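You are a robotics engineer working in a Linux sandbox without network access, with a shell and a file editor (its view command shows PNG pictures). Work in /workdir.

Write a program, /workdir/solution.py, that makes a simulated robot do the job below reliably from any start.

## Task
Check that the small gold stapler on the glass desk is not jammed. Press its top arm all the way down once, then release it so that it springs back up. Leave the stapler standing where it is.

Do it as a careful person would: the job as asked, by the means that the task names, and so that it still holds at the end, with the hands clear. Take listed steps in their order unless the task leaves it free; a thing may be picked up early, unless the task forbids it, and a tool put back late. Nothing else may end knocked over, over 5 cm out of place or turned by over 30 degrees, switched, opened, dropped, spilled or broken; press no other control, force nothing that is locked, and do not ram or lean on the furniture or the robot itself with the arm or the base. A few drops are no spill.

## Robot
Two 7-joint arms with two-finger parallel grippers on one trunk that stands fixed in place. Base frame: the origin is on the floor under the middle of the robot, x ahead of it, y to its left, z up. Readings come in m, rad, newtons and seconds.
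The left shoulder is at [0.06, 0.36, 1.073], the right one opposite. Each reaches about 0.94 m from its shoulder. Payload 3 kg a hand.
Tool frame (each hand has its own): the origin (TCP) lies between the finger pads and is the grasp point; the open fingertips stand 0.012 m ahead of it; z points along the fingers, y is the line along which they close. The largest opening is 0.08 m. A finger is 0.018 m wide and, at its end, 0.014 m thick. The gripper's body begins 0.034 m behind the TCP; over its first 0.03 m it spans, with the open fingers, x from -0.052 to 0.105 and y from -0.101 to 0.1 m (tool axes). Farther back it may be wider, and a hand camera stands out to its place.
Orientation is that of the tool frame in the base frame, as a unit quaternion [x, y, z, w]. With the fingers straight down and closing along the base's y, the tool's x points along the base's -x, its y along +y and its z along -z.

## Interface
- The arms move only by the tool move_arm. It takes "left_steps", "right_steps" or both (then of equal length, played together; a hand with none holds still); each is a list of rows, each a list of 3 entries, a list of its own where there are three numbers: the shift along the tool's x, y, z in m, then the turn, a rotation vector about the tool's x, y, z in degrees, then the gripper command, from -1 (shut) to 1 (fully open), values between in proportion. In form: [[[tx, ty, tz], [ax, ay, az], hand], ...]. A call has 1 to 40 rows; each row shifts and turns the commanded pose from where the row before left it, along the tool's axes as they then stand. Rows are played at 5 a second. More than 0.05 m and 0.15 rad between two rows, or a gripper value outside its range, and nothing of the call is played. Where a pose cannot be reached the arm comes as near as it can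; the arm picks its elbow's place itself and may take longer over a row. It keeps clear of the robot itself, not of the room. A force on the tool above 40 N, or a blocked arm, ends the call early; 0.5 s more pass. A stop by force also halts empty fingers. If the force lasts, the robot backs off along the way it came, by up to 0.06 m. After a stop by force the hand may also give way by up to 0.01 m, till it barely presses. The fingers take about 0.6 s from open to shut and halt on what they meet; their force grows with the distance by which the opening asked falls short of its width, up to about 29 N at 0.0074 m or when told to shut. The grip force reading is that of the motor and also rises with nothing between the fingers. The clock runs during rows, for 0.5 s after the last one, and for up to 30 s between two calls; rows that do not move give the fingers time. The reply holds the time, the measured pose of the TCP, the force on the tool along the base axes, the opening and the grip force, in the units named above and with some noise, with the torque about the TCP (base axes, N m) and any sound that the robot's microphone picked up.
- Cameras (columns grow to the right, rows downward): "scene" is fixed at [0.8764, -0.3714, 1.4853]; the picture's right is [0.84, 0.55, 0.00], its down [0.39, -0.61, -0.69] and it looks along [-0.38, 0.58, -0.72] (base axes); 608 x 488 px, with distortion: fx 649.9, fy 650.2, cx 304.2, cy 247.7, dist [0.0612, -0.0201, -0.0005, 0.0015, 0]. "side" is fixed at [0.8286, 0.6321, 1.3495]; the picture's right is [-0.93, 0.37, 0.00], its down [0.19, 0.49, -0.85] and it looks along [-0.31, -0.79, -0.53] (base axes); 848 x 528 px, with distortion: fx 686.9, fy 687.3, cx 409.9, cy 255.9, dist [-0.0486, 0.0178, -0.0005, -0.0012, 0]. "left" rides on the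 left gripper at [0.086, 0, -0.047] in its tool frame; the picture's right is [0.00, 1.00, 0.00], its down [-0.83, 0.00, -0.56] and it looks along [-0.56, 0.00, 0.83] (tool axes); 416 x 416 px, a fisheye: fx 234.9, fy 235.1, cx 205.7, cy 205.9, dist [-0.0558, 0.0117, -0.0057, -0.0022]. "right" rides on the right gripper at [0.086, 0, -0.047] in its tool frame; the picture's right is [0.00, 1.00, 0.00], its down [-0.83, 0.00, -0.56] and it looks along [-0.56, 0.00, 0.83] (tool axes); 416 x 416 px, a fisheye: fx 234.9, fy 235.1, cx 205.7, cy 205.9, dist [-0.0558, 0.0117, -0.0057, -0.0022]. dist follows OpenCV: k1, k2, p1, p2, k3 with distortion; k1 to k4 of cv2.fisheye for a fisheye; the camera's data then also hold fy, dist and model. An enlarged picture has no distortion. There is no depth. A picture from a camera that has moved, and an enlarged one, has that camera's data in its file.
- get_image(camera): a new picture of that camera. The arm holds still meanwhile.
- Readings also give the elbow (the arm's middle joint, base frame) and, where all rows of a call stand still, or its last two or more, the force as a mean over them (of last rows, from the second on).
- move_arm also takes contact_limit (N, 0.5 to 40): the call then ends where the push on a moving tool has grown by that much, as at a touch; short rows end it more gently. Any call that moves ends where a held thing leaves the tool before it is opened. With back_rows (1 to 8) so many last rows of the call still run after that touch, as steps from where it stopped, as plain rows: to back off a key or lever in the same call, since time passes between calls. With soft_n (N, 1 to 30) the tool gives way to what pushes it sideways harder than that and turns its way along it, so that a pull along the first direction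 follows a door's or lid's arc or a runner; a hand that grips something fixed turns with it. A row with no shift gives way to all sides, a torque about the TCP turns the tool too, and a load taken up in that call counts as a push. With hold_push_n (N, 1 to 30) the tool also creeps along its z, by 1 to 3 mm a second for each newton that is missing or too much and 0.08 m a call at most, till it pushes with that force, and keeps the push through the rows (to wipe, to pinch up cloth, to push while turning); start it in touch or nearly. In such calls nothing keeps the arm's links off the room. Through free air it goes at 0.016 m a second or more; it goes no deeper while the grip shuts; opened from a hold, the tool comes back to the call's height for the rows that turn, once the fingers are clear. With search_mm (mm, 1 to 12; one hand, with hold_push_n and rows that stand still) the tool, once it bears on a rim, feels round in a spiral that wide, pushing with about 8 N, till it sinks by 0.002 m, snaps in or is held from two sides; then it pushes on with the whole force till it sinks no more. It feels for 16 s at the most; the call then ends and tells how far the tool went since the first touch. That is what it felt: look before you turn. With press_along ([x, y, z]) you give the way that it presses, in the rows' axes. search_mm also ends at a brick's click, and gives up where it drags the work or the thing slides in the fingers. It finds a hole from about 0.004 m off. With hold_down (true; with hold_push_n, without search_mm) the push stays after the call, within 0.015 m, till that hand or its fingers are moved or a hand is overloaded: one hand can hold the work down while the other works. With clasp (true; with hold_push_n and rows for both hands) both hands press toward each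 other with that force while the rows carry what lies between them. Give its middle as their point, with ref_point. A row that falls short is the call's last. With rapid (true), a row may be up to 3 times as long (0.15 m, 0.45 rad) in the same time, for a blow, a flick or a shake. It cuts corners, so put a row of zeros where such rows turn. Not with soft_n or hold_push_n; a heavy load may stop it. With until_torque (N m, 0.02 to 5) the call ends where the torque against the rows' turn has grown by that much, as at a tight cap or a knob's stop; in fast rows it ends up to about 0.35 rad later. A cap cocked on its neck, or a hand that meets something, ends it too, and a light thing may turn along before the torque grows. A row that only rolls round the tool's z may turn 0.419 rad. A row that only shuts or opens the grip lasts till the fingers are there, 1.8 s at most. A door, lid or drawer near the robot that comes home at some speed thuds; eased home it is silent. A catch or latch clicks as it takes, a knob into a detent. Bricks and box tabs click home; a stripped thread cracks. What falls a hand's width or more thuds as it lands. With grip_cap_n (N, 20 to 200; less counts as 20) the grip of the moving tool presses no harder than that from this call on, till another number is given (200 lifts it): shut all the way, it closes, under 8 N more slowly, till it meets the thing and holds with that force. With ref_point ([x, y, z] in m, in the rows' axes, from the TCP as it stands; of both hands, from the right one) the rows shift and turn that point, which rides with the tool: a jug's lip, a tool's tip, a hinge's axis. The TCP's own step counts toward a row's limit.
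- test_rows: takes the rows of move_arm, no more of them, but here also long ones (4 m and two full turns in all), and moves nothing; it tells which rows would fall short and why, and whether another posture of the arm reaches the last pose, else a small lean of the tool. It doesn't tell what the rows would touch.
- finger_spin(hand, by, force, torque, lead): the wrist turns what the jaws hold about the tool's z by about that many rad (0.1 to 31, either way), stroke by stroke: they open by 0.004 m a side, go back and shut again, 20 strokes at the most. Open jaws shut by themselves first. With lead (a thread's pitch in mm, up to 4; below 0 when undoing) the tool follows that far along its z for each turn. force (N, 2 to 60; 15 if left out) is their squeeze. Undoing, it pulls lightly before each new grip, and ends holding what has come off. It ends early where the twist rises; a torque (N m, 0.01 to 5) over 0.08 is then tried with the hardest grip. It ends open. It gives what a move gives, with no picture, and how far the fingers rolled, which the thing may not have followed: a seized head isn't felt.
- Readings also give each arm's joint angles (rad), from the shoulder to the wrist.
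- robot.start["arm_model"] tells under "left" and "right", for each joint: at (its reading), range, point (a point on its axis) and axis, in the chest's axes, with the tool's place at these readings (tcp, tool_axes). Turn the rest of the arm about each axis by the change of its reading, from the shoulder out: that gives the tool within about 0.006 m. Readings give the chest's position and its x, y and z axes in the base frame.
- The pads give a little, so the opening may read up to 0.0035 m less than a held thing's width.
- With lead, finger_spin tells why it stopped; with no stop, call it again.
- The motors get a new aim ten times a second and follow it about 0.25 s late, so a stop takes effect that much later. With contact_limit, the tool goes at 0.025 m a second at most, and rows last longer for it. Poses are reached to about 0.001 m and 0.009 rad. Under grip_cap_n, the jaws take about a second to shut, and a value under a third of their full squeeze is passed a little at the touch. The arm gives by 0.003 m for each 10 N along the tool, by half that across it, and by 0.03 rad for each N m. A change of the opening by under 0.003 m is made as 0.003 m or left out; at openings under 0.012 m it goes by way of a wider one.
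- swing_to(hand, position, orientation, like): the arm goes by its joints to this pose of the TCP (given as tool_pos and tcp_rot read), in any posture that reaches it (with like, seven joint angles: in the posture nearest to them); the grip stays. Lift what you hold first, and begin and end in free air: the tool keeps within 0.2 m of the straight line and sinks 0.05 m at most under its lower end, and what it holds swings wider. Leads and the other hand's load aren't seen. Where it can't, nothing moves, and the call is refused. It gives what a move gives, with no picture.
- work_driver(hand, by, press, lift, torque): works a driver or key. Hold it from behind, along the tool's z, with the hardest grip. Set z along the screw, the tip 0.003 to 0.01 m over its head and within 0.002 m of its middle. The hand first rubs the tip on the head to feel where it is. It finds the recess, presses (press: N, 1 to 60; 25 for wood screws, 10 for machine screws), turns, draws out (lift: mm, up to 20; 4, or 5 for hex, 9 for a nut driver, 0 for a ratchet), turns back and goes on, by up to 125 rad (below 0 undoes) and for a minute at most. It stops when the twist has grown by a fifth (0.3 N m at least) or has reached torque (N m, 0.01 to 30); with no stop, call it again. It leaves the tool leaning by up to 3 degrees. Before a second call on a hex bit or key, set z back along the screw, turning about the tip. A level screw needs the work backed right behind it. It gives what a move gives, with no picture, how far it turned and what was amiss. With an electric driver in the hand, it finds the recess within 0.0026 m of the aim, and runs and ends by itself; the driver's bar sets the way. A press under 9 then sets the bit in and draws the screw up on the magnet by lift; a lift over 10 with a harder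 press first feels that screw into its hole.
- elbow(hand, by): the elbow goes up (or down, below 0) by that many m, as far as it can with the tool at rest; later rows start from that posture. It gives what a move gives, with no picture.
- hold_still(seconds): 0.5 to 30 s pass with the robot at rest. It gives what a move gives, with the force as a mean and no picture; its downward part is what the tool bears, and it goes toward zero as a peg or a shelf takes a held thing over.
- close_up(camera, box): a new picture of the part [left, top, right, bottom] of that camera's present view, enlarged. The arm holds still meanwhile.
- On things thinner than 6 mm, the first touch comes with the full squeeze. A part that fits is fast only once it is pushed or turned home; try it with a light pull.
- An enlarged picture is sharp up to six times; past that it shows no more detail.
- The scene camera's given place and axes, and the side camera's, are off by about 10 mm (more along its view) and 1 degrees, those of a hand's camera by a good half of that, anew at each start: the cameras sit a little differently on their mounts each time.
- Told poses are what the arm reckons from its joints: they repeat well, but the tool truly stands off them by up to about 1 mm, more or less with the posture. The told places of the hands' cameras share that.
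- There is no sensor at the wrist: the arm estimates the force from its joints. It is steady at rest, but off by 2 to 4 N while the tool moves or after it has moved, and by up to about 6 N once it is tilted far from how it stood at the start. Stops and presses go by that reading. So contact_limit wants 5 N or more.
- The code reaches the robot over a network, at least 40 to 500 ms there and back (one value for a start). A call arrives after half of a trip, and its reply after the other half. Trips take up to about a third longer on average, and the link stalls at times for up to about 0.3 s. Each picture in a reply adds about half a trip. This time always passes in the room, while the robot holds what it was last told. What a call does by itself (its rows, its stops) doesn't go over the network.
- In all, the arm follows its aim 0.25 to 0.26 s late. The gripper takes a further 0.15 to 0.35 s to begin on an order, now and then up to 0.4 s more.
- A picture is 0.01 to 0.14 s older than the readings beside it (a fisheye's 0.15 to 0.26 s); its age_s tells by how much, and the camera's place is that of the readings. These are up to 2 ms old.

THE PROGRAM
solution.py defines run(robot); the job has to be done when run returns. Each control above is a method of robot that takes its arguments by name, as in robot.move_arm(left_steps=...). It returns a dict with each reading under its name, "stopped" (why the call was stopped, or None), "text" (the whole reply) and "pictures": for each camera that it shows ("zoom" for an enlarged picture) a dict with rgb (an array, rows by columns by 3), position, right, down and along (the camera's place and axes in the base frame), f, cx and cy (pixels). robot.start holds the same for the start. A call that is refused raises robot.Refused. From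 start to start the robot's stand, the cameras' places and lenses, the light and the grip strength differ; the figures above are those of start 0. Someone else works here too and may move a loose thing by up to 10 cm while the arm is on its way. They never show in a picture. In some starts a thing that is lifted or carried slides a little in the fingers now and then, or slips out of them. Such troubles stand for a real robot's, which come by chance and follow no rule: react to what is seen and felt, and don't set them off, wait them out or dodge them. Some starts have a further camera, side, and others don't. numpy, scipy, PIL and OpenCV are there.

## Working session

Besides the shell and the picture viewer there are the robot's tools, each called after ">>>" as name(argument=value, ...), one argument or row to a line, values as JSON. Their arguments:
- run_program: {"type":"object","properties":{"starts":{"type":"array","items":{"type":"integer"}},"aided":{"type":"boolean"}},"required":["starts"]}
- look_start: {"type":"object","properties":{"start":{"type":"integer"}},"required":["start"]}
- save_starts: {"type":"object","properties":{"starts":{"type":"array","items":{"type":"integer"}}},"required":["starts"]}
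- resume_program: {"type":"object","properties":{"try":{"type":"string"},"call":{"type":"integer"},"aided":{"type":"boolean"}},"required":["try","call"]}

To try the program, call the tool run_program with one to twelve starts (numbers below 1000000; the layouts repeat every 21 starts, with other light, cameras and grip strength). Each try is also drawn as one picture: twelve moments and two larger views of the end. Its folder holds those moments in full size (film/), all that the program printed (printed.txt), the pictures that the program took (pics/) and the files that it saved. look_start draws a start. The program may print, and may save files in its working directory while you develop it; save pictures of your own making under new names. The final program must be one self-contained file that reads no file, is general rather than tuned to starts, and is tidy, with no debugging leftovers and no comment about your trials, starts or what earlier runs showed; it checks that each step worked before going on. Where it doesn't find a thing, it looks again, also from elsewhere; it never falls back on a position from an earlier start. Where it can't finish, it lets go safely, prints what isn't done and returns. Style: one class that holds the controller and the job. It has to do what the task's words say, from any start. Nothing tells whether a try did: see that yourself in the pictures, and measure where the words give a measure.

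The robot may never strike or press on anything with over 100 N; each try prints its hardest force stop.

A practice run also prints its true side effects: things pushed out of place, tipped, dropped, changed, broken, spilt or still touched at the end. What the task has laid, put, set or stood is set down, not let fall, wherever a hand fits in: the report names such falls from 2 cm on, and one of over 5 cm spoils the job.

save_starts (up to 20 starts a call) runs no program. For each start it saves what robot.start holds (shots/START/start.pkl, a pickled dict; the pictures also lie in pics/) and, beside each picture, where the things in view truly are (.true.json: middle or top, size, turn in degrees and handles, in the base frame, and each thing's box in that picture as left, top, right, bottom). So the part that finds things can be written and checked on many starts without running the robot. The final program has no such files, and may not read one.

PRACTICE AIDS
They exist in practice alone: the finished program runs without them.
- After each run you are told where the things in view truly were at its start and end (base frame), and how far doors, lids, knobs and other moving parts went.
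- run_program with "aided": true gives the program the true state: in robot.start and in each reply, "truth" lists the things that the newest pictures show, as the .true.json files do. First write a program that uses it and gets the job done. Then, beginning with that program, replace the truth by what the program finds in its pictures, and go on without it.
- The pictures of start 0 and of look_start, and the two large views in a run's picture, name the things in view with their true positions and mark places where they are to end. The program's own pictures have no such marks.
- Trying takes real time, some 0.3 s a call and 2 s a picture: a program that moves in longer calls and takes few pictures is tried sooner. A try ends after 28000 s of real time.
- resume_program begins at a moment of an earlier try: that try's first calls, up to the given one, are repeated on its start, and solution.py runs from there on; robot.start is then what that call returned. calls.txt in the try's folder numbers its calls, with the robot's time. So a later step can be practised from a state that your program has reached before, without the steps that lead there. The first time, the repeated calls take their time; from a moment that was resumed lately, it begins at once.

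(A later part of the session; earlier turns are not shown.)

```bash
cd /workdir && cp dev/v2.py solution.py && (python -m pyflakes solution.py 2>/dev/null || true); awk 'length>101' solution.py; sed -n 1,72p solution.py; sed -n '/-- moving/,/-- cameras/p' solution.py
```

```text
"""Press the small gold stapler's top arm all the way down once and let it spring back.

A stapler pose is [x, y, z, yaw]: the middle of its top face and the heading of its nose.
The hand works with shut fingers, leaning away from its shoulder with its camera on top: that
gives the longest reach, and the camera looks almost straight down past the fingertips.
"""
import cv2
import numpy as np
from scipy.optimize import least_squares
from scipy.spatial.transform import Rotation

UP = np.array([0.0, 0.0, 1.0])


class StaplerCheck:
    """Finds the stapler, presses its nose to the stop, releases it and checks the result."""

    # The stapler, in m. Arm and base: half length, half width and radius of the corners.
    ARM = (0.0462, 0.0126, 0.0048)
    BASE = (0.0486, 0.0135, 0.0080)
    HEIGHT = 0.033
    PRESS_POINT = np.array([0.031, 0.0, 0.0])
    DESK_HEIGHTS = (0.60, 0.98)
    ROUGH_FIT = 0.0025      # the most by which an outline may differ to be worth a closer look
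    GOOD_FIT = 0.0008       # and to count as the stapler

    # The arm: by how much the elbow's offset tilts the upper arm and the forearm, in rad.
    ELBOW_TILTS = (0.255, 0.212)

    # The hand, in its tool frame.
    CAMERA = np.array([0.086, 0.0, -0.047])
    TIP = np.array([-0.009, 0.0, 0.012])        # the lowest edge of the leaning fingers
    WRIST = np.array([-0.088, 0.0, -0.207])
    FINGER_FACE = 0.009                         # x of the fingers' side that the camera sees
    FINGER = np.array([[8.3, 9.9], [13.1, 9.9], [13.1, -5.8], [14.6, -5.8], [22.0, -18.0],
                       [14.6, -18.0], [7.4, -5.8], [8.3, -5.8]]) / 1000     # its white part: y, z
    LOOK_LEAN = np.radians(42)
    SHUT = -1
    STILL = [[0, 0, 0], [0, 0, 0], SHUT]

    # The press, in m and N.
    HOVER = 0.015
    STEP = 0.003
    FULL_PUSH = 22.0
    MOST_PUSH = 32.0
    LEAST_TRAVEL = 0.0025
    MOST_TRAVEL = 0.013
    OVERDRIVE = 0.03        # how far under the top the arm may have to aim to push that hard
    ATTEMPTS = 6

    def __init__(self, robot):
        self.robot = robot
        self.state = robot.start
        self.hand = None
        self.shape = self.stapler_shape()
        self.mount_error = {"left": np.zeros(3), "right": np.zeros(3)}
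        self.shoulder, self.links = {}, {}
        chest = np.array(robot.start["chest position"])
        for hand in ("left", "right"):
            joints = np.array(robot.start["arm_model"][hand]["point"])
            self.shoulder[hand] = chest + joints[1] @ np.array(robot.start["chest axes"])
            self.links[hand] = np.linalg.norm(joints[[3, 4]] - joints[[1, 3]], axis=1)

    # ---------------------------------------------------------------- the job

    def run(self):
        try:
            print(self.check_stapler())
        except (RuntimeError, self.robot.Refused) as trouble:
            print(f"Not done: {trouble}")
        try:
            self.withdraw()
    # ---------------------------------------------------------------- moving

    def tool(self):
        return (np.array(self.state[f"{self.hand}_tool_pos"]),
                Rotation.from_quat(self.state[f"{self.hand}_tcp_rot"]))

    def upward_force(self):
        return self.state.get(f"{self.hand}_mean force", self.state[f"{self.hand}_wrist_force"])[2]

    def heading(self, point, hand=None):
        away = point - self.shoulder[hand or self.hand]
        return np.arctan2(away[1], away[0])

    @staticmethod
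    def leaning(heading, lean):
        """The tool tipped from straight down toward the heading, with its camera on top."""
        return Rotation.from_euler("xyz", [np.pi, -lean, heading])

    def press_lean(self, hand, point):
        """The least lean that presses this point with reach to spare, and that spare reach."""
        options = []
        for lean in np.radians(np.arange(36, 55, 2)):
            rotation = self.leaning(self.heading(point, hand), lean)
            wrist = point - self.OVERDRIVE * UP + rotation.apply(self.WRIST - self.TIP)
            spare = self.links[hand].sum() - np.linalg.norm(wrist - self.shoulder[hand])
            options.append((lean, spare))
        return max(options, key=lambda option: min(option[1], 0.012))

    def hand_for(self, pose):
        """The hand that reaches the stapler best; one at work goes on unless it is clearly worse."""
        point = self.place(pose, self.PRESS_POINT) if self.hand else pose[:3]
        if self.hand and self.press_lean(self.hand, point)[1] > 0.005:
            return self.hand
        return min(self.shoulder, key=lambda hand: np.linalg.norm(point - self.shoulder[hand])
                   - 0.01 * (hand == self.hand))

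    def play(self, rows, **options):
        self.state = self.robot.move_arm(**{f"{self.hand}_steps": rows}, **options)

    def rows_to(self, position, rotation, step):
        """Rows for a straight move with an even turn."""
        here, facing = self.tool()
        turn = (facing.inv() * rotation).as_rotvec()
        count = int(max(np.linalg.norm(position - here) / step, np.linalg.norm(turn) / 0.1)) + 1
        rows = []
        for k in range(count):
            axes = facing * Rotation.from_rotvec(turn * k / count)
            rows.append([axes.inv().apply((position - here) / count).tolist(),
                         np.degrees(turn / count).tolist(), self.SHUT])
        return rows

    def check_free(self):
        """After a move through free air, where a stop means that something is in the way."""
        if self.state["stopped"]:
            raise RuntimeError(f"the arm was stopped on its way ({self.state['stopped']})")

    def swing(self, position, rotation, posture):
        """Go through free air by the joints. True if the hand got there."""
        try:
            self.state = self.robot.swing_to(hand=self.hand, position=position.tolist(),
                                             orientation=rotation.as_quat().tolist(), like=posture)
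        except self.robot.Refused:
            return False
        self.check_free()
        return np.linalg.norm(self.tool()[0] - position) < 0.01

    def bring(self, part, point, lean):
        """Bring a part of the leaning hand, given in its tool frame, to a point.

        The arm stays in one upright plane, elbow up: its wrist is nearly straight here, so a
        twisted posture would soon run into the ends of its joints.
        """
        heading = self.heading(point)
        rotation = self.leaning(heading, lean)
        wrist = point + rotation.apply(self.WRIST - part) - self.shoulder[self.hand]
        reach, links = np.linalg.norm(wrist), self.links[self.hand]
        cosines = (reach ** 2 + links ** 2 - links[::-1] ** 2) / (2 * reach * links)
        bends = np.arccos(np.clip(cosines, -1, 1)) + self.ELBOW_TILTS
        upper, fore = np.arccos(wrist[2] / reach) + bends * [-1, 1]
        way = np.sign(self.robot.start["arm_model"][self.hand]["axis"][0][2])
        posture = np.array([way * heading, upper, 0, fore - upper, 0, np.pi - fore - lean, -np.pi])
        goal = point - rotation.apply(part), rotation, posture.tolist()
        return self.swing(*goal) or (self.make_room() and self.swing(*goal))

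    def make_room(self):
        """Take the idle hand aside, in front of its own shoulder. False if it is there already."""
        idle = "right" if self.hand == "left" else "left"
        aside = self.shoulder[idle][1] - self.state[f"{idle}_tool_pos"][1]
        if abs(aside) < 0.02:
            return False
        shift = Rotation.from_quat(self.state[f"{idle}_tcp_rot"]).inv().apply([0, aside / 12, 0])
        rows = [[shift.tolist(), [0, 0, 0], self.SHUT]] * 12
        self.state = self.robot.move_arm(**{f"{idle}_steps": rows})
        self.check_free()
        return True

    def rise(self, height, rotation=None):
        """Straight up, so that nothing under the fingertip is dragged along."""
        count = int(height / 0.008) + 1
        rotation = self.tool()[1] if rotation is None else rotation
        shift = rotation.inv().apply(UP * height / count)
        self.play([[shift.tolist(), [0, 0, 0], self.SHUT]] * count + [self.STILL])
        self.check_free()

    def take_hand(self, hand):
        """Work with this hand from now on, its fingers shut."""
        if hand != self.hand:
            self.withdraw()
            self.hand = hand
            self.play([self.STILL] * 2)

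    def withdraw(self):
        """Take the working hand up and back to where it began."""
        if self.hand is None:
            return
        home, facing, posture = (self.robot.start[f"{self.hand}_{reading}"]
                                 for reading in ("tool_pos", "tcp_rot", "joint angles"))
        below = min(home[2] - self.tool()[0][2], 0.08)
        if below > 0.01:
            self.rise(below)
        if not self.swing(np.array(home), Rotation.from_quat(facing), list(posture)):
            raise RuntimeError("the arm could not swing back")

    # ---------------------------------------------------------------- cameras
```

>>> run_program(
  starts=[29,30,31,32,33,34,35,36,37,38,39,40],
)

```text
start 29: the program ran to its end; ended at 65 s after 31 calls; force stops 0; side effects: none; picture: runs/013_start29/film.png
truly, at the start (base frame, m): stapler arm middle [0.889, 0.049, 0.786], turned to -0.0 degrees (shut 0.0, open 5.0); small stapler middle [0.89, 0.05, 0.771], turned -30.0 degrees
truly, at the end (base frame, m): stapler arm middle [0.89, 0.049, 0.786], turned to -0.0 degrees (shut 0.0, open 5.0); small stapler middle [0.891, 0.05, 0.771], turned -30.0 degrees
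truly, parts that move: stapler arm turns from 0 (shut) to 5 (open) degrees: -0 at the start, -0 to 4.6 on the way, -0 at the end; microphone plug release tab slides from 0 (shut) to 2 (open) mm: -0 at the start, -0 to -0 on the way, -0 at the end; microphone arm turns from 0 (shut) to 120 (open) degrees: 0 at the start, 0 to 0 on the way, 0 at the end; record button slides from 0 (shut) to 2 (open) mm: -0 at the start, -0 to -0 on the way, -0 at the end; level fader slides from 0 (shut) to 100 (open) mm: 8 at the start, 8 to 8 on the way, 8 at the end; phones knob turns from 0 (shut) to 270 (open) degrees: 90 at the start, 90 to 90 on the way, 90 at the end; phone side button slides from 0 (shut) to 1 (open) mm: -0 at the start, -0 to -0 on the way, -0 at the end; mouse menu button slides from 0 (shut) to 1 (open) mm: -0 at the start, -0 to -0 on the way, -0 at the end
Done: the arm went down 5.9 mm to its stop under 26 N and sprang back. The stapler is not jammed and stands within 0.7 mm of where it was.

start 30: the program ran to its end; ended at 53 s after 30 calls; force stops 0; side effects: none; picture: runs/013_start30/film.png
truly, at the start (base frame, m): stapler arm middle [0.889, 0.099, 0.786], turned to -0.0 degrees (shut 0.0, open 5.0)
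truly, at the end (base frame, m): stapler arm middle [0.889, 0.099, 0.786], turned to -0.0 degrees (shut 0.0, open 5.0)
truly, parts that move: stapler arm turns from 0 (shut) to 5 (open) degrees: -0 at the start, -0 to 4.6 on the way, -0 at the end; microphone plug release tab slides from 0 (shut) to 2 (open) mm: -0 at the start, -0 to -0 on the way, -0 at the end; mouse menu button slides from 0 (shut) to 1 (open) mm: -0 at the start, -0 to -0 on the way, -0 at the end; microphone arm turns from 0 (shut) to 120 (open) degrees: 0 at the start, 0 to 0 on the way, 0 at the end; next button slides from 0 (shut) to 2 (open) mm: -0 at the start, -0 to -0 on the way, -0 at the end; record button slides from 0 (shut) to 2 (open) mm: -0 at the start, -0 to -0 on the way, -0 at the end; mark button slides from 0 (shut) to 2 (open) mm: -0 at the start, -0 to -0 on the way, -0 at the end; click button slides from 0 (shut) to 2 (open) mm: -0 at the start, -0 to -0 on the way, -0 at the end
Done: the arm went down 5.4 mm to its stop under 23 N and sprang back. The stapler is not jammed and stands within 1.3 mm of where it was.

start 31: the program ran to its end; ended at 61 s after 31 calls; force stops 0; side effects: none; picture: runs/013_start31/film.png
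truly, at the start (base frame, m): stapler arm middle [0.889, 0.049, 0.786], turned to -0.0 degrees (shut 0.0, open 5.0)
truly, at the end (base frame, m): stapler arm middle [0.89, 0.049, 0.786], turned to -0.0 degrees (shut 0.0, open 5.0)
truly, parts that move: stapler arm turns from 0 (shut) to 5 (open) degrees: -0 at the start, -0 to 4.6 on the way, -0 at the end; microphone plug release tab slides from 0 (shut) to 2 (open) mm: -0 at the start, -0 to -0 on the way, -0 at the end; mouse menu button slides from 0 (shut) to 1 (open) mm: -0 at the start, -0 to -0 on the way, -0 at the end; microphone arm turns from 0 (shut) to 120 (open) degrees: 0 at the start, 0 to 0 on the way, 0 at the end; mark button slides from 0 (shut) to 2 (open) mm: -0 at the start, -0 to -0 on the way, -0 at the end; click button slides from 0 (shut) to 2 (open) mm: -0 at the start, -0 to -0 on the way, -0 at the end; level fader slides from 0 (shut) to 100 (open) mm: 8 at the start, 8 to 8 on the way, 8 at the end; phones knob turns from 0 (shut) to 270 (open) degrees: 90 at the start, 90 to 90 on the way, 90 at the end
Done: the arm went down 6.3 mm to its stop under 23 N and sprang back. The stapler is not jammed and stands within 0.3 mm of where it was.

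start 32: the program ran to its end; ended at 62 s after 30 calls; force stops 0; side effects: none; picture: runs/013_start32/film.png
truly, at the start (base frame, m): stapler arm middle [0.889, 0.099, 0.786], turned to -0.0 degrees (shut 0.0, open 5.0); small stapler middle [0.89, 0.1, 0.771], turned -30.0 degrees
truly, at the end (base frame, m): stapler arm middle [0.889, 0.099, 0.786], turned to -0.0 degrees (shut 0.0, open 5.0); small stapler middle [0.89, 0.1, 0.771], turned -30.0 degrees
truly, parts that move: stapler arm turns from 0 (shut) to 5 (open) degrees: -0 at the start, -0 to 4.6 on the way, -0 at the end; microphone plug release tab slides from 0 (shut) to 2 (open) mm: -0 at the start, -0 to -0 on the way, -0 at the end; microphone arm turns from 0 (shut) to 120 (open) degrees: 0 at the start, 0 to 0 on the way, 0 at the end; mark button slides from 0 (shut) to 2 (open) mm: -0 at the start, -0 to -0 on the way, -0 at the end; level fader slides from 0 (shut) to 100 (open) mm: 8 at the start, 8 to 8 on the way, 8 at the end; phones knob turns from 0 (shut) to 270 (open) degrees: 90 at the start, 90 to 90 on the way, 90 at the end; phone side button slides from 0 (shut) to 1 (open) mm: -0 at the start, -0 to -0 on the way, -0 at the end; pan knob turns from 0 (shut) to 270 (open) degrees: 135 at the start, 135 to 135 on the way, 135 at the end
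Done: the arm went down 4.7 mm to its stop under 22 N and sprang back. The stapler is not jammed and stands within 0.4 mm of where it was.

start 33: the program ran to its end; ended at 57 s after 31 calls; force stops 0; side effects: none; picture: runs/013_start33/film.png
truly, at the start (base frame, m): stapler arm middle [0.889, 0.049, 0.786], turned to -0.0 degrees (shut 0.0, open 5.0)
truly, at the end (base frame, m): stapler arm middle [0.89, 0.049, 0.786], turned to -0.0 degrees (shut 0.0, open 5.0)
truly, parts that move: stapler arm turns from 0 (shut) to 5 (open) degrees: -0 at the start, -0 to 4.6 on the way, -0 at the end; microphone plug release tab slides from 0 (shut) to 2 (open) mm: -0 at the start, -0 to -0 on the way, -0 at the end; microphone arm turns from 0 (shut) to 120 (open) degrees: 0 at the start, 0 to 0 on the way, 0 at the end; record button slides from 0 (shut) to 2 (open) mm: -0 at the start, -0 to -0 on the way, -0 at the end; level fader slides from 0 (shut) to 100 (open) mm: 8 at the start, 8 to 8 on the way, 8 at the end; phones knob turns from 0 (shut) to 270 (open) degrees: 90 at the start, 90 to 90 on the way, 90 at the end; phone side button slides from 0 (shut) to 1 (open) mm: -0 at the start, -0 to -0 on the way, -0 at the end; mouse menu button slides from 0 (shut) to 1 (open) mm: -0 at the start, -0 to -0 on the way, -0 at the end
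Done: the arm went down 5.9 mm to its stop under 25 N and sprang back. The stapler is not jammed and stands within 0.8 mm of where it was.

start 34: the program ran to its end; ended at 54 s after 31 calls; force stops 0; side effects: none; picture: runs/013_start34/film.png
truly, at the start (base frame, m): stapler arm middle [0.889, 0.099, 0.786], turned to -0.0 degrees (shut 0.0, open 5.0); small stapler middle [0.89, 0.1, 0.771], turned -30.0 degrees; mouse mat middle [0.908, 0.473, 0.761], turned -90.0 degrees; microphone grille middle [1.033, 0.236, 0.881], turned -176.0 degrees
truly, at the end (base frame, m): stapler arm middle [0.889, 0.098, 0.786], turned to -0.0 degrees (shut 0.0, open 5.0); small stapler middle [0.89, 0.099, 0.771], turned -30.0 degrees; mouse mat middle [0.908, 0.473, 0.761], turned -90.0 degrees; microphone grille middle [1.033, 0.236, 0.881], turned -176.0 degrees
truly, parts that move: stapler arm turns from 0 (shut) to 5 (open) degrees: -0 at the start, -0 to 4.6 on the way, -0 at the end; microphone plug release tab slides from 0 (shut) to 2 (open) mm: -0 at the start, -0 to -0 on the way, -0 at the end; microphone arm turns from 0 (shut) to 120 (open) degrees: 0 at the start, 0 to 0 on the way, 0 at the end; next button slides from 0 (shut) to 2 (open) mm: -0 at the start, -0 to -0 on the way, -0 at the end; level fader slides from 0 (shut) to 100 (open) mm: 8 at the start, 8 to 8 on the way, 8 at the end; phones knob turns from 0 (shut) to 270 (open) degrees: 90 at the start, 90 to 90 on the way, 90 at the end; phone side button slides from 0 (shut) to 1 (open) mm: -0 at the start, -0 to -0 on the way, -0 at the end; mouse menu button slides from 0 (shut) to 1 (open) mm: -0 at the start, -0 to -0 on the way, -0 at the end
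Done: the arm went down 5.2 mm to its stop under 25 N and sprang back. The stapler is not jammed and stands within 0.4 mm of where it was.

start 35: the program ran to its end; ended at 51 s after 30 calls; force stops 0; side effects: none; picture: runs/013_start35/film.png
truly, at the start (base frame, m): stapler arm middle [0.889, 0.049, 0.786], turned to -0.0 degrees (shut 0.0, open 5.0); microphone grille middle [1.033, 0.186, 0.881], turned -176.0 degrees; small stapler middle [0.89, 0.05, 0.771], turned -30.0 degrees
truly, at the end (base frame, m): stapler arm middle [0.89, 0.049, 0.786], turned to -0.0 degrees (shut 0.0, open 5.0); microphone grille middle [1.033, 0.186, 0.881], turned -176.0 degrees; small stapler middle [0.891, 0.05, 0.771], turned -30.0 degrees
truly, parts that move: stapler arm turns from 0 (shut) to 5 (open) degrees: -0 at the start, -0 to 4.6 on the way, -0 at the end; microphone plug release tab slides from 0 (shut) to 2 (open) mm: -0 at the start, -0 to -0 on the way, -0 at the end; microphone arm turns from 0 (shut) to 120 (open) degrees: 0 at the start, 0 to 0 on the way, 0 at the end; level fader slides from 0 (shut) to 100 (open) mm: 8 at the start, 8 to 8 on the way, 8 at the end; phones knob turns from 0 (shut) to 270 (open) degrees: 90 at the start, 90 to 90 on the way, 90 at the end; phone side button slides from 0 (shut) to 1 (open) mm: -0 at the start, -0 to -0 on the way, -0 at the end; pan knob turns from 0 (shut) to 270 (open) degrees: 135 at the start, 135 to 135 on the way, 135 at the end; mouse menu button slides from 0 (shut) to 1 (open) mm: -0 at the start, -0 to -0 on the way, -0 at the end
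Done: the arm went down 5.9 mm to its stop under 22 N and sprang back. The stapler is not jammed and stands within 1.1 mm of where it was.

start 36: the program ran to its end; ended at 57 s after 30 calls; force stops 0; side effects: none; picture: runs/013_start36/film.png
truly, at the start (base frame, m): stapler arm middle [0.889, 0.099, 0.786], turned to -0.0 degrees (shut 0.0, open 5.0)
truly, at the end (base frame, m): stapler arm middle [0.889, 0.099, 0.786], turned to -0.0 degrees (shut 0.0, open 5.0)
truly, parts that move: stapler arm turns from 0 (shut) to 5 (open) degrees: -0 at the start, -0 to 4.6 on the way, -0 at the end; microphone plug release tab slides from 0 (shut) to 2 (open) mm: -0 at the start, -0 to -0 on the way, -0 at the end; microphone arm turns from 0 (shut) to 120 (open) degrees: 0 at the start, 0 to 0 on the way, 0 at the end; mark button slides from 0 (shut) to 2 (open) mm: -0 at the start, -0 to -0 on the way, -0 at the end; click button slides from 0 (shut) to 2 (open) mm: -0 at the start, -0 to -0 on the way, -0 at the end; level fader slides from 0 (shut) to 100 (open) mm: 8 at the start, 8 to 8 on the way, 8 at the end; phones knob turns from 0 (shut) to 270 (open) degrees: 90 at the start, 90 to 90 on the way, 90 at the end; phone side button slides from 0 (shut) to 1 (open) mm: -0 at the start, -0 to -0 on the way, -0 at the end
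Done: the arm went down 5.2 mm to its stop under 22 N and sprang back. The stapler is not jammed and stands within 0.2 mm of where it was.

start 37: the program ran to its end; ended at 56 s after 30 calls; force stops 0; side effects: none; picture: runs/013_start37/film.png
truly, at the start (base frame, m): stapler arm middle [0.889, 0.049, 0.786], turned to -0.0 degrees (shut 0.0, open 5.0); mouse mat middle [0.908, 0.423, 0.761], turned -90.0 degrees; microphone grille middle [1.033, 0.186, 0.881], turned -176.0 degrees
truly, at the end (base frame, m): stapler arm middle [0.89, 0.048, 0.786], turned to -0.0 degrees (shut 0.0, open 5.0); mouse mat middle [0.908, 0.423, 0.761], turned -90.0 degrees; microphone grille middle [1.033, 0.186, 0.881], turned -176.0 degrees
truly, parts that move: stapler arm turns from 0 (shut) to 5 (open) degrees: -0 at the start, -0 to 4.6 on the way, -0 at the end; microphone plug release tab slides from 0 (shut) to 2 (open) mm: -0 at the start, -0 to -0 on the way, -0 at the end; mouse menu button slides from 0 (shut) to 1 (open) mm: -0 at the start, -0 to -0 on the way, -0 at the end; mouse wheel turns from 0 (shut) to 360 (open) degrees: -0 at the start, -0 to -0 on the way, -0 at the end; microphone arm turns from 0 (shut) to 120 (open) degrees: 0 at the start, 0 to 0 on the way, 0 at the end; mark button slides from 0 (shut) to 2 (open) mm: -0 at the start, -0 to -0 on the way, -0 at the end; click button slides from 0 (shut) to 2 (open) mm: -0 at the start, -0 to -0 on the way, -0 at the end; level fader slides from 0 (shut) to 100 (open) mm: 8 at the start, 8 to 8 on the way, 8 at the end
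Done: the arm went down 5.7 mm to its stop under 24 N and sprang back. The stapler is not jammed and stands within 0.7 mm of where it was.

start 38: the program ran to its end; ended at 62 s after 30 calls; force stops 0; side effects: none; picture: runs/013_start38/film.png
truly, at the start (base frame, m): stapler arm middle [0.889, 0.049, 0.786], turned to -0.0 degrees (shut 0.0, open 5.0); mouse mat middle [0.908, 0.423, 0.761], turned -90.0 degrees; small stapler middle [0.89, 0.05, 0.771], turned -30.0 degrees; computer mouse middle [0.913, 0.491, 0.783], turned -93.0 degrees; microphone grille middle [1.033, 0.186, 0.881], turned -176.0 degrees; mouse menu button middle [0.945, 0.472, 0.787], slid to -0.0 (shut 0.0, open 0.001)
truly, at the end (base frame, m): stapler arm middle [0.89, 0.049, 0.786], turned to -0.0 degrees (shut 0.0, open 5.0); mouse mat middle [0.908, 0.423, 0.761], turned -90.0 degrees; small stapler middle [0.89, 0.05, 0.771], turned -30.0 degrees; computer mouse middle [0.913, 0.491, 0.783], turned -93.0 degrees; microphone grille middle [1.033, 0.186, 0.881], turned -176.0 degrees; mouse menu button middle [0.945, 0.472, 0.787], slid to -0.0 (shut 0.0, open 0.001)
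truly, parts that move: stapler arm turns from 0 (shut) to 5 (open) degrees: -0 at the start, -0 to 4.6 on the way, -0 at the end; mouse menu button slides from 0 (shut) to 1 (open) mm: -0 at the start, -0 to -0 on the way, -0 at the end; microphone plug release tab slides from 0 (shut) to 2 (open) mm: -0 at the start, -0 to -0 on the way, -0 at the end; microphone arm turns from 0 (shut) to 120 (open) degrees: 0 at the start, 0 to 0 on the way, 0 at the end; level fader slides from 0 (shut) to 100 (open) mm: 8 at the start, 8 to 8 on the way, 8 at the end; phones knob turns from 0 (shut) to 270 (open) degrees: 90 at the start, 90 to 90 on the way, 90 at the end; phone side button slides from 0 (shut) to 1 (open) mm: -0 at the start, -0 to -0 on the way, -0 at the end; pan knob turns from 0 (shut) to 270 (open) degrees: 135 at the start, 135 to 135 on the way, 135 at the end
Done: the arm went down 5.8 mm to its stop under 24 N and sprang back. The stapler is not jammed and stands within 1.0 mm of where it was.

start 39: the program ran to its end; ended at 65 s after 32 calls; force stops 0; side effects: none; picture: runs/013_start39/film.png
truly, at the start (base frame, m): stapler arm middle [0.889, 0.049, 0.786], turned to -0.0 degrees (shut 0.0, open 5.0); mouse mat middle [0.908, 0.423, 0.761], turned -90.0 degrees
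truly, at the end (base frame, m): stapler arm middle [0.89, 0.049, 0.786], turned to -0.0 degrees (shut 0.0, open 5.0); mouse mat middle [0.908, 0.423, 0.761], turned -90.0 degrees
truly, parts that move: stapler arm turns from 0 (shut) to 5 (open) degrees: -0 at the start, -0 to 4.6 on the way, -0 at the end; microphone plug release tab slides from 0 (shut) to 2 (open) mm: -0 at the start, -0 to -0 on the way, -0 at the end; microphone arm turns from 0 (shut) to 120 (open) degrees: 0 at the start, 0 to 0 on the way, 0 at the end; mark button slides from 0 (shut) to 2 (open) mm: -0 at the start, -0 to -0 on the way, -0 at the end; level fader slides from 0 (shut) to 100 (open) mm: 8 at the start, 8 to 8 on the way, 8 at the end; phones knob turns from 0 (shut) to 270 (open) degrees: 90 at the start, 90 to 90 on the way, 90 at the end; phone side button slides from 0 (shut) to 1 (open) mm: -0 at the start, -0 to -0 on the way, -0 at the end; mouse menu button slides from 0 (shut) to 1 (open) mm: -0 at the start, -0 to -0 on the way, -0 at the end
Done: the arm went down 6.2 mm to its stop under 24 N and sprang back. The stapler is not jammed and stands within 0.3 mm of where it was.

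start 40: the program ran to its end; ended at 57 s after 30 calls; force stops 0; side effects: none; picture: runs/013_start40/film.png
truly, at the start (base frame, m): stapler arm middle [0.889, 0.049, 0.786], turned to -0.0 degrees (shut 0.0, open 5.0)
truly, at the end (base frame, m): stapler arm middle [0.889, 0.049, 0.786], turned to -0.0 degrees (shut 0.0, open 5.0)
truly, parts that move: stapler arm turns from 0 (shut) to 5 (open) degrees: -0 at the start, -0 to 4.6 on the way, -0 at the end; microphone plug release tab slides from 0 (shut) to 2 (open) mm: -0 at the start, -0 to -0 on the way, -0 at the end; microphone arm turns from 0 (shut) to 120 (open) degrees: 0 at the start, 0 to 0 on the way, 0 at the end; record button slides from 0 (shut) to 2 (open) mm: -0 at the start, -0 to -0 on the way, -0 at the end; level fader slides from 0 (shut) to 100 (open) mm: 8 at the start, 8 to 8 on the way, 8 at the end; phones knob turns from 0 (shut) to 270 (open) degrees: 90 at the start, 90 to 90 on the way, 90 at the end; phone side button slides from 0 (shut) to 1 (open) mm: -0 at the start, -0 to -0 on the way, -0 at the end; mouse menu button slides from 0 (shut) to 1 (open) mm: -0 at the start, -0 to -0 on the way, -0 at the end
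Done: the arm went down 5.6 mm to its stop under 23 N and sprang back. The stapler is not jammed and stands within 0.5 mm of where it was.
```

View /workdir/runs/013_start38/film.png

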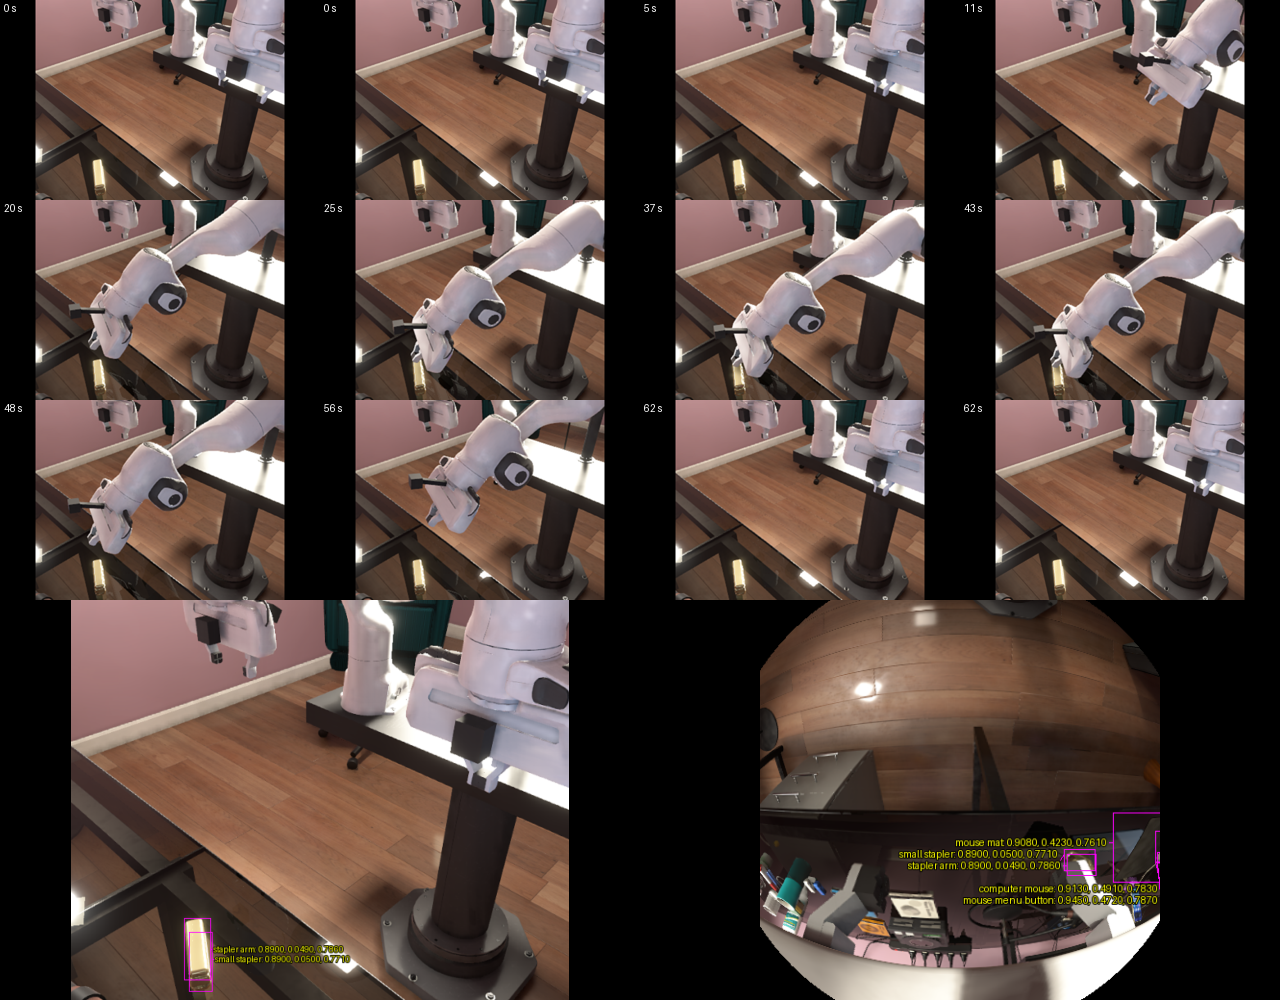

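>>> run_program(
  starts=[105,693,2718,8191,16180,54321,123456,314159,500000,654321,808080,987654],
)

```text
start 105: the program ran to its end; ended at 58 s after 30 calls; force stops 0; side effects: none; picture: runs/014_start105/film.png
truly, at the start (base frame, m): stapler arm middle [0.839, 0.049, 0.786], turned to -0.0 degrees (shut 0.0, open 5.0); small stapler middle [0.84, 0.05, 0.771], turned -30.0 degrees
truly, at the end (base frame, m): stapler arm middle [0.839, 0.049, 0.786], turned to -0.0 degrees (shut 0.0, open 5.0); small stapler middle [0.84, 0.05, 0.771], turned -30.0 degrees
truly, parts that move: stapler arm turns from 0 (shut) to 5 (open) degrees: -0 at the start, -0 to 4.6 on the way, -0 at the end; microphone plug release tab slides from 0 (shut) to 2 (open) mm: -0 at the start, -0 to -0 on the way, -0 at the end; microphone arm turns from 0 (shut) to 120 (open) degrees: 0 at the start, 0 to 0 on the way, 0 at the end; level fader slides from 0 (shut) to 100 (open) mm: 8 at the start, 8 to 8 on the way, 8 at the end; phones knob turns from 0 (shut) to 270 (open) degrees: 90 at the start, 90 to 90 on the way, 90 at the end; phone side button slides from 0 (shut) to 1 (open) mm: -0 at the start, -0 to -0 on the way, -0 at the end; mouse menu button slides from 0 (shut) to 1 (open) mm: -0 at the start, -0 to -0 on the way, -0 at the end; pan knob turns from 0 (shut) to 270 (open) degrees: 135 at the start, 135 to 135 on the way, 135 at the end
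Done: the arm went down 5.1 mm to its stop under 24 N and sprang back. The stapler is not jammed and stands within 0.4 mm of where it was.

start 693: the program ran to its end; ended at 55 s after 30 calls; force stops 0; side effects: none; picture: runs/014_start693/film.png
truly, at the start (base frame, m): stapler arm middle [0.839, 0.049, 0.786], turned to -0.0 degrees (shut 0.0, open 5.0); small stapler middle [0.84, 0.05, 0.771], turned -30.0 degrees; mouse mat middle [0.858, 0.423, 0.761], turned -89.0 degrees
truly, at the end (base frame, m): stapler arm middle [0.839, 0.048, 0.786], turned to -0.0 degrees (shut 0.0, open 5.0); small stapler middle [0.84, 0.049, 0.771], turned -30.0 degrees; mouse mat middle [0.858, 0.423, 0.761], turned -89.0 degrees
truly, parts that move: stapler arm turns from 0 (shut) to 5 (open) degrees: -0 at the start, -0 to 4.6 on the way, -0 at the end; microphone plug release tab slides from 0 (shut) to 2 (open) mm: -0 at the start, -0 to -0 on the way, -0 at the end; mouse menu button slides from 0 (shut) to 1 (open) mm: -0 at the start, -0 to -0 on the way, -0 at the end; microphone arm turns from 0 (shut) to 120 (open) degrees: 0 at the start, 0 to 0 on the way, 0 at the end; level fader slides from 0 (shut) to 100 (open) mm: 8 at the start, 8 to 8 on the way, 8 at the end; phones knob turns from 0 (shut) to 270 (open) degrees: 90 at the start, 90 to 90 on the way, 90 at the end; phone side button slides from 0 (shut) to 1 (open) mm: -0 at the start, -0 to -0 on the way, -0 at the end; pan knob turns from 0 (shut) to 270 (open) degrees: 135 at the start, 135 to 135 on the way, 135 at the end
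Done: the arm went down 5.7 mm to its stop under 23 N and sprang back. The stapler is not jammed and stands within 0.5 mm of where it was.

start 2718: the program ran to its end; ended at 65 s after 30 calls; force stops 0; side effects: none; picture: runs/014_start2718/film.png
truly, at the start (base frame, m): stapler arm middle [0.889, 0.099, 0.786], turned to -0.0 degrees (shut 0.0, open 5.0)
truly, at the end (base frame, m): stapler arm middle [0.89, 0.099, 0.786], turned to -0.0 degrees (shut 0.0, open 5.0)
truly, parts that move: stapler arm turns from 0 (shut) to 5 (open) degrees: -0 at the start, -0 to 4.6 on the way, -0 at the end; microphone plug release tab slides from 0 (shut) to 2 (open) mm: -0 at the start, -0 to -0 on the way, -0 at the end; microphone arm turns from 0 (shut) to 120 (open) degrees: 0 at the start, 0 to 0 on the way, 0 at the end; record button slides from 0 (shut) to 2 (open) mm: -0 at the start, -0 to -0 on the way, -0 at the end; level fader slides from 0 (shut) to 100 (open) mm: 8 at the start, 8 to 8 on the way, 8 at the end; phones knob turns from 0 (shut) to 270 (open) degrees: 90 at the start, 90 to 90 on the way, 90 at the end; phone side button slides from 0 (shut) to 1 (open) mm: -0 at the start, -0 to -0 on the way, -0 at the end; mouse menu button slides from 0 (shut) to 1 (open) mm: -0 at the start, -0 to -0 on the way, -0 at the end
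Done: the arm went down 5.8 mm to its stop under 24 N and sprang back. The stapler is not jammed and stands within 0.7 mm of where it was.

start 8191: the program ran to its end; ended at 51 s after 30 calls; force stops 0; side effects: none; picture: runs/014_start8191/film.png
truly, at the start (base frame, m): stapler arm middle [0.889, 0.099, 0.786], turned to -0.0 degrees (shut 0.0, open 5.0); mouse mat middle [0.908, 0.473, 0.761], turned -90.0 degrees; small stapler middle [0.89, 0.1, 0.771], turned -30.0 degrees
truly, at the end (base frame, m): stapler arm middle [0.889, 0.098, 0.786], turned to -0.0 degrees (shut 0.0, open 5.0); mouse mat middle [0.908, 0.473, 0.761], turned -90.0 degrees; small stapler middle [0.89, 0.099, 0.771], turned -30.0 degrees
truly, parts that move: stapler arm turns from 0 (shut) to 5 (open) degrees: -0 at the start, -0 to 4.6 on the way, -0 at the end; microphone plug release tab slides from 0 (shut) to 2 (open) mm: -0 at the start, -0 to -0 on the way, -0 at the end; microphone arm turns from 0 (shut) to 120 (open) degrees: 0 at the start, 0 to 0 on the way, 0 at the end; record button slides from 0 (shut) to 2 (open) mm: -0 at the start, -0 to -0 on the way, -0 at the end; level fader slides from 0 (shut) to 100 (open) mm: 8 at the start, 8 to 8 on the way, 8 at the end; phones knob turns from 0 (shut) to 270 (open) degrees: 90 at the start, 90 to 90 on the way, 90 at the end; phone side button slides from 0 (shut) to 1 (open) mm: -0 at the start, -0 to -0 on the way, -0 at the end; mouse menu button slides from 0 (shut) to 1 (open) mm: -0 at the start, -0 to -0 on the way, -0 at the end
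Done: the arm went down 6.2 mm to its stop under 22 N and sprang back. The stapler is not jammed and stands within 0.5 mm of where it was.

start 16180: the program ran to its end; ended at 65 s after 30 calls; force stops 0; side effects: none; picture: runs/014_start16180/film.png
truly, at the start (base frame, m): stapler arm middle [0.889, 0.049, 0.786], turned to -0.0 degrees (shut 0.0, open 5.0)
truly, at the end (base frame, m): stapler arm middle [0.89, 0.049, 0.786], turned to -0.0 degrees (shut 0.0, open 5.0)
truly, parts that move: stapler arm turns from 0 (shut) to 5 (open) degrees: -0 at the start, -0 to 4.6 on the way, -0 at the end; microphone plug release tab slides from 0 (shut) to 2 (open) mm: -0 at the start, -0 to -0 on the way, -0 at the end; microphone arm turns from 0 (shut) to 120 (open) degrees: 0 at the start, 0 to 0 on the way, 0 at the end; level fader slides from 0 (shut) to 100 (open) mm: 8 at the start, 8 to 8 on the way, 8 at the end; phones knob turns from 0 (shut) to 270 (open) degrees: 90 at the start, 90 to 90 on the way, 90 at the end; phone side button slides from 0 (shut) to 1 (open) mm: -0 at the start, -0 to -0 on the way, -0 at the end; mouse menu button slides from 0 (shut) to 1 (open) mm: -0 at the start, -0 to -0 on the way, -0 at the end; pan knob turns from 0 (shut) to 270 (open) degrees: 135 at the start, 135 to 135 on the way, 135 at the end
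Done: the arm went down 6.0 mm to its stop under 24 N and sprang back. The stapler is not jammed and stands within 0.9 mm of where it was.

start 54321: the program ran to its end; ended at 51 s after 31 calls; force stops 0; side effects: none; picture: runs/014_start54321/film.png
truly, at the start (base frame, m): stapler arm middle [0.889, 0.099, 0.786], turned to -0.0 degrees (shut 0.0, open 5.0)
truly, at the end (base frame, m): stapler arm middle [0.89, 0.098, 0.786], turned to -0.0 degrees (shut 0.0, open 5.0)
truly, parts that move: stapler arm turns from 0 (shut) to 5 (open) degrees: -0 at the start, -0 to 4.6 on the way, -0 at the end; microphone plug release tab slides from 0 (shut) to 2 (open) mm: -0 at the start, -0 to -0 on the way, -0 at the end; microphone arm turns from 0 (shut) to 120 (open) degrees: 0 at the start, 0 to 0 on the way, 0 at the end; next button slides from 0 (shut) to 2 (open) mm: -0 at the start, -0 to -0 on the way, -0 at the end; record button slides from 0 (shut) to 2 (open) mm: -0 at the start, -0 to -0 on the way, -0 at the end; play button slides from 0 (shut) to 2 (open) mm: -0 at the start, -0 to -0 on the way, -0 at the end; level fader slides from 0 (shut) to 100 (open) mm: 8 at the start, 8 to 8 on the way, 8 at the end; phones knob turns from 0 (shut) to 270 (open) degrees: 90 at the start, 90 to 90 on the way, 90 at the end
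Done: the arm went down 6.3 mm to its stop under 25 N and sprang back. The stapler is not jammed and stands within 0.6 mm of where it was.

start 123456: the program ran to its end; ended at 52 s after 31 calls; force stops 0; side effects: none; picture: runs/014_start123456/film.png
truly, at the start (base frame, m): stapler arm middle [0.889, 0.049, 0.786], turned to -0.0 degrees (shut 0.0, open 5.0); mouse mat middle [0.908, 0.423, 0.761], turned -90.0 degrees; computer mouse middle [0.913, 0.491, 0.783], turned -93.0 degrees
truly, at the end (base frame, m): stapler arm middle [0.889, 0.048, 0.786], turned to -0.0 degrees (shut 0.0, open 5.0); mouse mat middle [0.908, 0.423, 0.761], turned -90.0 degrees; computer mouse middle [0.913, 0.491, 0.783], turned -93.0 degrees
truly, parts that move: stapler arm turns from 0 (shut) to 5 (open) degrees: -0 at the start, -0 to 4.6 on the way, -0 at the end; microphone plug release tab slides from 0 (shut) to 2 (open) mm: -0 at the start, -0 to -0 on the way, -0 at the end; microphone arm turns from 0 (shut) to 120 (open) degrees: 0 at the start, 0 to 0 on the way, 0 at the end; record button slides from 0 (shut) to 2 (open) mm: -0 at the start, -0 to -0 on the way, -0 at the end; level fader slides from 0 (shut) to 100 (open) mm: 8 at the start, 8 to 8 on the way, 8 at the end; phones knob turns from 0 (shut) to 270 (open) degrees: 90 at the start, 90 to 90 on the way, 90 at the end; phone side button slides from 0 (shut) to 1 (open) mm: -0 at the start, -0 to -0 on the way, -0 at the end; mouse menu button slides from 0 (shut) to 1 (open) mm: -0 at the start, -0 to -0 on the way, -0 at the end
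Done: the arm went down 5.1 mm to its stop under 25 N and sprang back. The stapler is not jammed and stands within 0.3 mm of where it was.

start 314159: the program ran to its end; ended at 56 s after 31 calls; force stops 0; side effects: none; picture: runs/014_start314159/film.png
truly, at the start (base frame, m): stapler arm middle [0.889, 0.049, 0.786], turned to -0.0 degrees (shut 0.0, open 5.0)
truly, at the end (base frame, m): stapler arm middle [0.89, 0.048, 0.786], turned to -0.0 degrees (shut 0.0, open 5.0)
truly, parts that move: stapler arm turns from 0 (shut) to 5 (open) degrees: -0 at the start, -0 to 4.6 on the way, -0 at the end; microphone plug release tab slides from 0 (shut) to 2 (open) mm: -0 at the start, -0 to -0 on the way, -0 at the end; microphone arm turns from 0 (shut) to 120 (open) degrees: 0 at the start, 0 to 0 on the way, 0 at the end; level fader slides from 0 (shut) to 100 (open) mm: 8 at the start, 8 to 8 on the way, 8 at the end; phones knob turns from 0 (shut) to 270 (open) degrees: 90 at the start, 90 to 90 on the way, 90 at the end; phone side button slides from 0 (shut) to 1 (open) mm: -0 at the start, -0 to -0 on the way, -0 at the end; mouse menu button slides from 0 (shut) to 1 (open) mm: -0 at the start, -0 to -0 on the way, -0 at the end; pan knob turns from 0 (shut) to 270 (open) degrees: 135 at the start, 135 to 135 on the way, 135 at the end
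Done: the arm went down 5.9 mm to its stop under 23 N and sprang back. The stapler is not jammed and stands within 0.2 mm of where it was.

start 500000: the program ran to its end; ended at 61 s after 30 calls; force stops 0; side effects: none; picture: runs/014_start500000/film.png
truly, at the start (base frame, m): stapler arm middle [0.889, 0.099, 0.786], turned to -0.0 degrees (shut 0.0, open 5.0); small stapler middle [0.89, 0.1, 0.771], turned -30.0 degrees; mouse mat middle [0.908, 0.473, 0.761], turned -90.0 degrees; microphone grille middle [1.033, 0.236, 0.881], turned -176.0 degrees; computer mouse middle [0.913, 0.541, 0.783], turned -93.0 degrees
truly, at the end (base frame, m): stapler arm middle [0.889, 0.099, 0.786], turned to -0.0 degrees (shut 0.0, open 5.0); small stapler middle [0.89, 0.1, 0.771], turned -30.0 degrees; mouse mat middle [0.908, 0.473, 0.761], turned -90.0 degrees; microphone grille middle [1.033, 0.236, 0.881], turned -176.0 degrees; computer mouse middle [0.913, 0.541, 0.783], turned -93.0 degrees
truly, parts that move: stapler arm turns from 0 (shut) to 5 (open) degrees: -0 at the start, -0 to 4.6 on the way, -0 at the end; microphone plug release tab slides from 0 (shut) to 2 (open) mm: -0 at the start, -0 to -0 on the way, -0 at the end; microphone arm turns from 0 (shut) to 120 (open) degrees: 0 at the start, 0 to 0 on the way, 0 at the end; next button slides from 0 (shut) to 2 (open) mm: -0 at the start, -0 to -0 on the way, -0 at the end; record button slides from 0 (shut) to 2 (open) mm: -0 at the start, -0 to -0 on the way, -0 at the end; play button slides from 0 (shut) to 2 (open) mm: -0 at the start, -0 to -0 on the way, -0 at the end; stop button slides from 0 (shut) to 2 (open) mm: -0 at the start, -0 to -0 on the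 way, -0 at the end; back button slides from 0 (shut) to 2 (open) mm: -0 at the start, -0 to -0 on the way, -0 at the end
Done: the arm went down 6.2 mm to its stop under 23 N and sprang back. The stapler is not jammed and stands within 0.3 mm of where it was.

start 654321: the program ran to its end; ended at 58 s after 31 calls; force stops 0; side effects: none; picture: runs/014_start654321/film.png
truly, at the start (base frame, m): stapler arm middle [0.839, 0.049, 0.786], turned to -0.0 degrees (shut 0.0, open 5.0); mouse mat middle [0.858, 0.423, 0.761], turned -90.0 degrees; computer mouse middle [0.863, 0.491, 0.783], turned -93.0 degrees; mouse menu button middle [0.895, 0.472, 0.787], slid to -0.0 (shut 0.0, open 0.001); microphone grille middle [0.983, 0.186, 0.881], turned -176.0 degrees; mouse main button middle [0.898, 0.506, 0.787], slid to -0.0 (shut 0.0, open 0.001); small stapler middle [0.84, 0.05, 0.771], turned -30.0 degrees
truly, at the end (base frame, m): stapler arm middle [0.839, 0.049, 0.786], turned to -0.0 degrees (shut 0.0, open 5.0); mouse mat middle [0.858, 0.423, 0.761], turned -90.0 degrees; computer mouse middle [0.863, 0.491, 0.783], turned -93.0 degrees; mouse menu button middle [0.895, 0.472, 0.787], slid to -0.0 (shut 0.0, open 0.001); microphone grille middle [0.983, 0.186, 0.881], turned -176.0 degrees; small stapler middle [0.84, 0.05, 0.771], turned -30.0 degrees
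truly, parts that move: stapler arm turns from 0 (shut) to 5 (open) degrees: -0 at the start, -0 to 4.6 on the way, -0 at the end; mouse menu button slides from 0 (shut) to 1 (open) mm: -0 at the start, -0 to -0 on the way, -0 at the end; mouse main button slides from 0 (shut) to 1 (open) mm: -0 at the start, -0 to -0 on the way, -0 at the end; microphone plug release tab slides from 0 (shut) to 2 (open) mm: -0 at the start, -0 to -0 on the way, -0 at the end; microphone arm turns from 0 (shut) to 120 (open) degrees: 0 at the start, 0 to 0 on the way, 0 at the end; next button slides from 0 (shut) to 2 (open) mm: -0 at the start, -0 to -0 on the way, -0 at the end; level fader slides from 0 (shut) to 100 (open) mm: 8 at the start, 8 to 8 on the way, 8 at the end; phones knob turns from 0 (shut) to 270 (open) degrees: 90 at the start, 90 to 90 on the way, 90 at the end
Done: the arm went down 6.1 mm to its stop under 25 N and sprang back. The stapler is not jammed and stands within 0.6 mm of where it was.

start 808080: the program ran to its end; ended at 59 s after 29 calls; force stops 0; side effects: none; picture: runs/014_start808080/film.png
truly, at the start (base frame, m): stapler arm middle [0.839, 0.049, 0.786], turned to -0.0 degrees (shut 0.0, open 5.0); small stapler middle [0.84, 0.05, 0.771], turned -30.0 degrees
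truly, at the end (base frame, m): stapler arm middle [0.839, 0.05, 0.786], turned to -0.0 degrees (shut 0.0, open 5.0); small stapler middle [0.84, 0.051, 0.771], turned -30.0 degrees
truly, parts that move: stapler arm turns from 0 (shut) to 5 (open) degrees: -0 at the start, -0 to 4.6 on the way, -0 at the end; microphone plug release tab slides from 0 (shut) to 2 (open) mm: -0 at the start, -0 to -0 on the way, -0 at the end; microphone arm turns from 0 (shut) to 120 (open) degrees: 0 at the start, 0 to 0 on the way, 0 at the end; record button slides from 0 (shut) to 2 (open) mm: -0 at the start, -0 to -0 on the way, -0 at the end; level fader slides from 0 (shut) to 100 (open) mm: 8 at the start, 8 to 8 on the way, 8 at the end; phones knob turns from 0 (shut) to 270 (open) degrees: 90 at the start, 90 to 90 on the way, 90 at the end; phone side button slides from 0 (shut) to 1 (open) mm: -0 at the start, -0 to -0 on the way, -0 at the end; mouse menu button slides from 0 (shut) to 1 (open) mm: -0 at the start, -0 to -0 on the way, -0 at the end
Done: the arm went down 5.3 mm to its stop under 23 N and sprang back. The stapler is not jammed and stands within 0.7 mm of where it was.

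start 987654: the program ran to its end; ended at 54 s after 31 calls; force stops 0; side effects: none; picture: runs/014_start987654/film.png
truly, at the start (base frame, m): stapler arm middle [0.839, 0.049, 0.786], turned to -0.0 degrees (shut 0.0, open 5.0)
truly, at the end (base frame, m): stapler arm middle [0.839, 0.049, 0.786], turned to -0.0 degrees (shut 0.0, open 5.0)
truly, parts that move: stapler arm turns from 0 (shut) to 5 (open) degrees: -0 at the start, -0 to 4.6 on the way, -0 at the end; microphone plug release tab slides from 0 (shut) to 2 (open) mm: -0 at the start, -0 to -0 on the way, -0 at the end; microphone arm turns from 0 (shut) to 120 (open) degrees: 0 at the start, 0 to 0 on the way, 0 at the end; next button slides from 0 (shut) to 2 (open) mm: -0 at the start, -0 to -0 on the way, -0 at the end; record button slides from 0 (shut) to 2 (open) mm: -0 at the start, -0 to -0 on the way, -0 at the end; play button slides from 0 (shut) to 2 (open) mm: -0 at the start, -0 to -0 on the way, -0 at the end; loop button slides from 0 (shut) to 2 (open) mm: -0 at the start, -0 to -0 on the way, -0 at the end; stop button slides from 0 (shut) to 2 (open) mm: -0 at the start, -0 to -0 on the way, -0 at the end
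Done: the arm went down 5.3 mm to its stop under 24 N and sprang back. The stapler is not jammed and stands within 0.9 mm of where it was.
```

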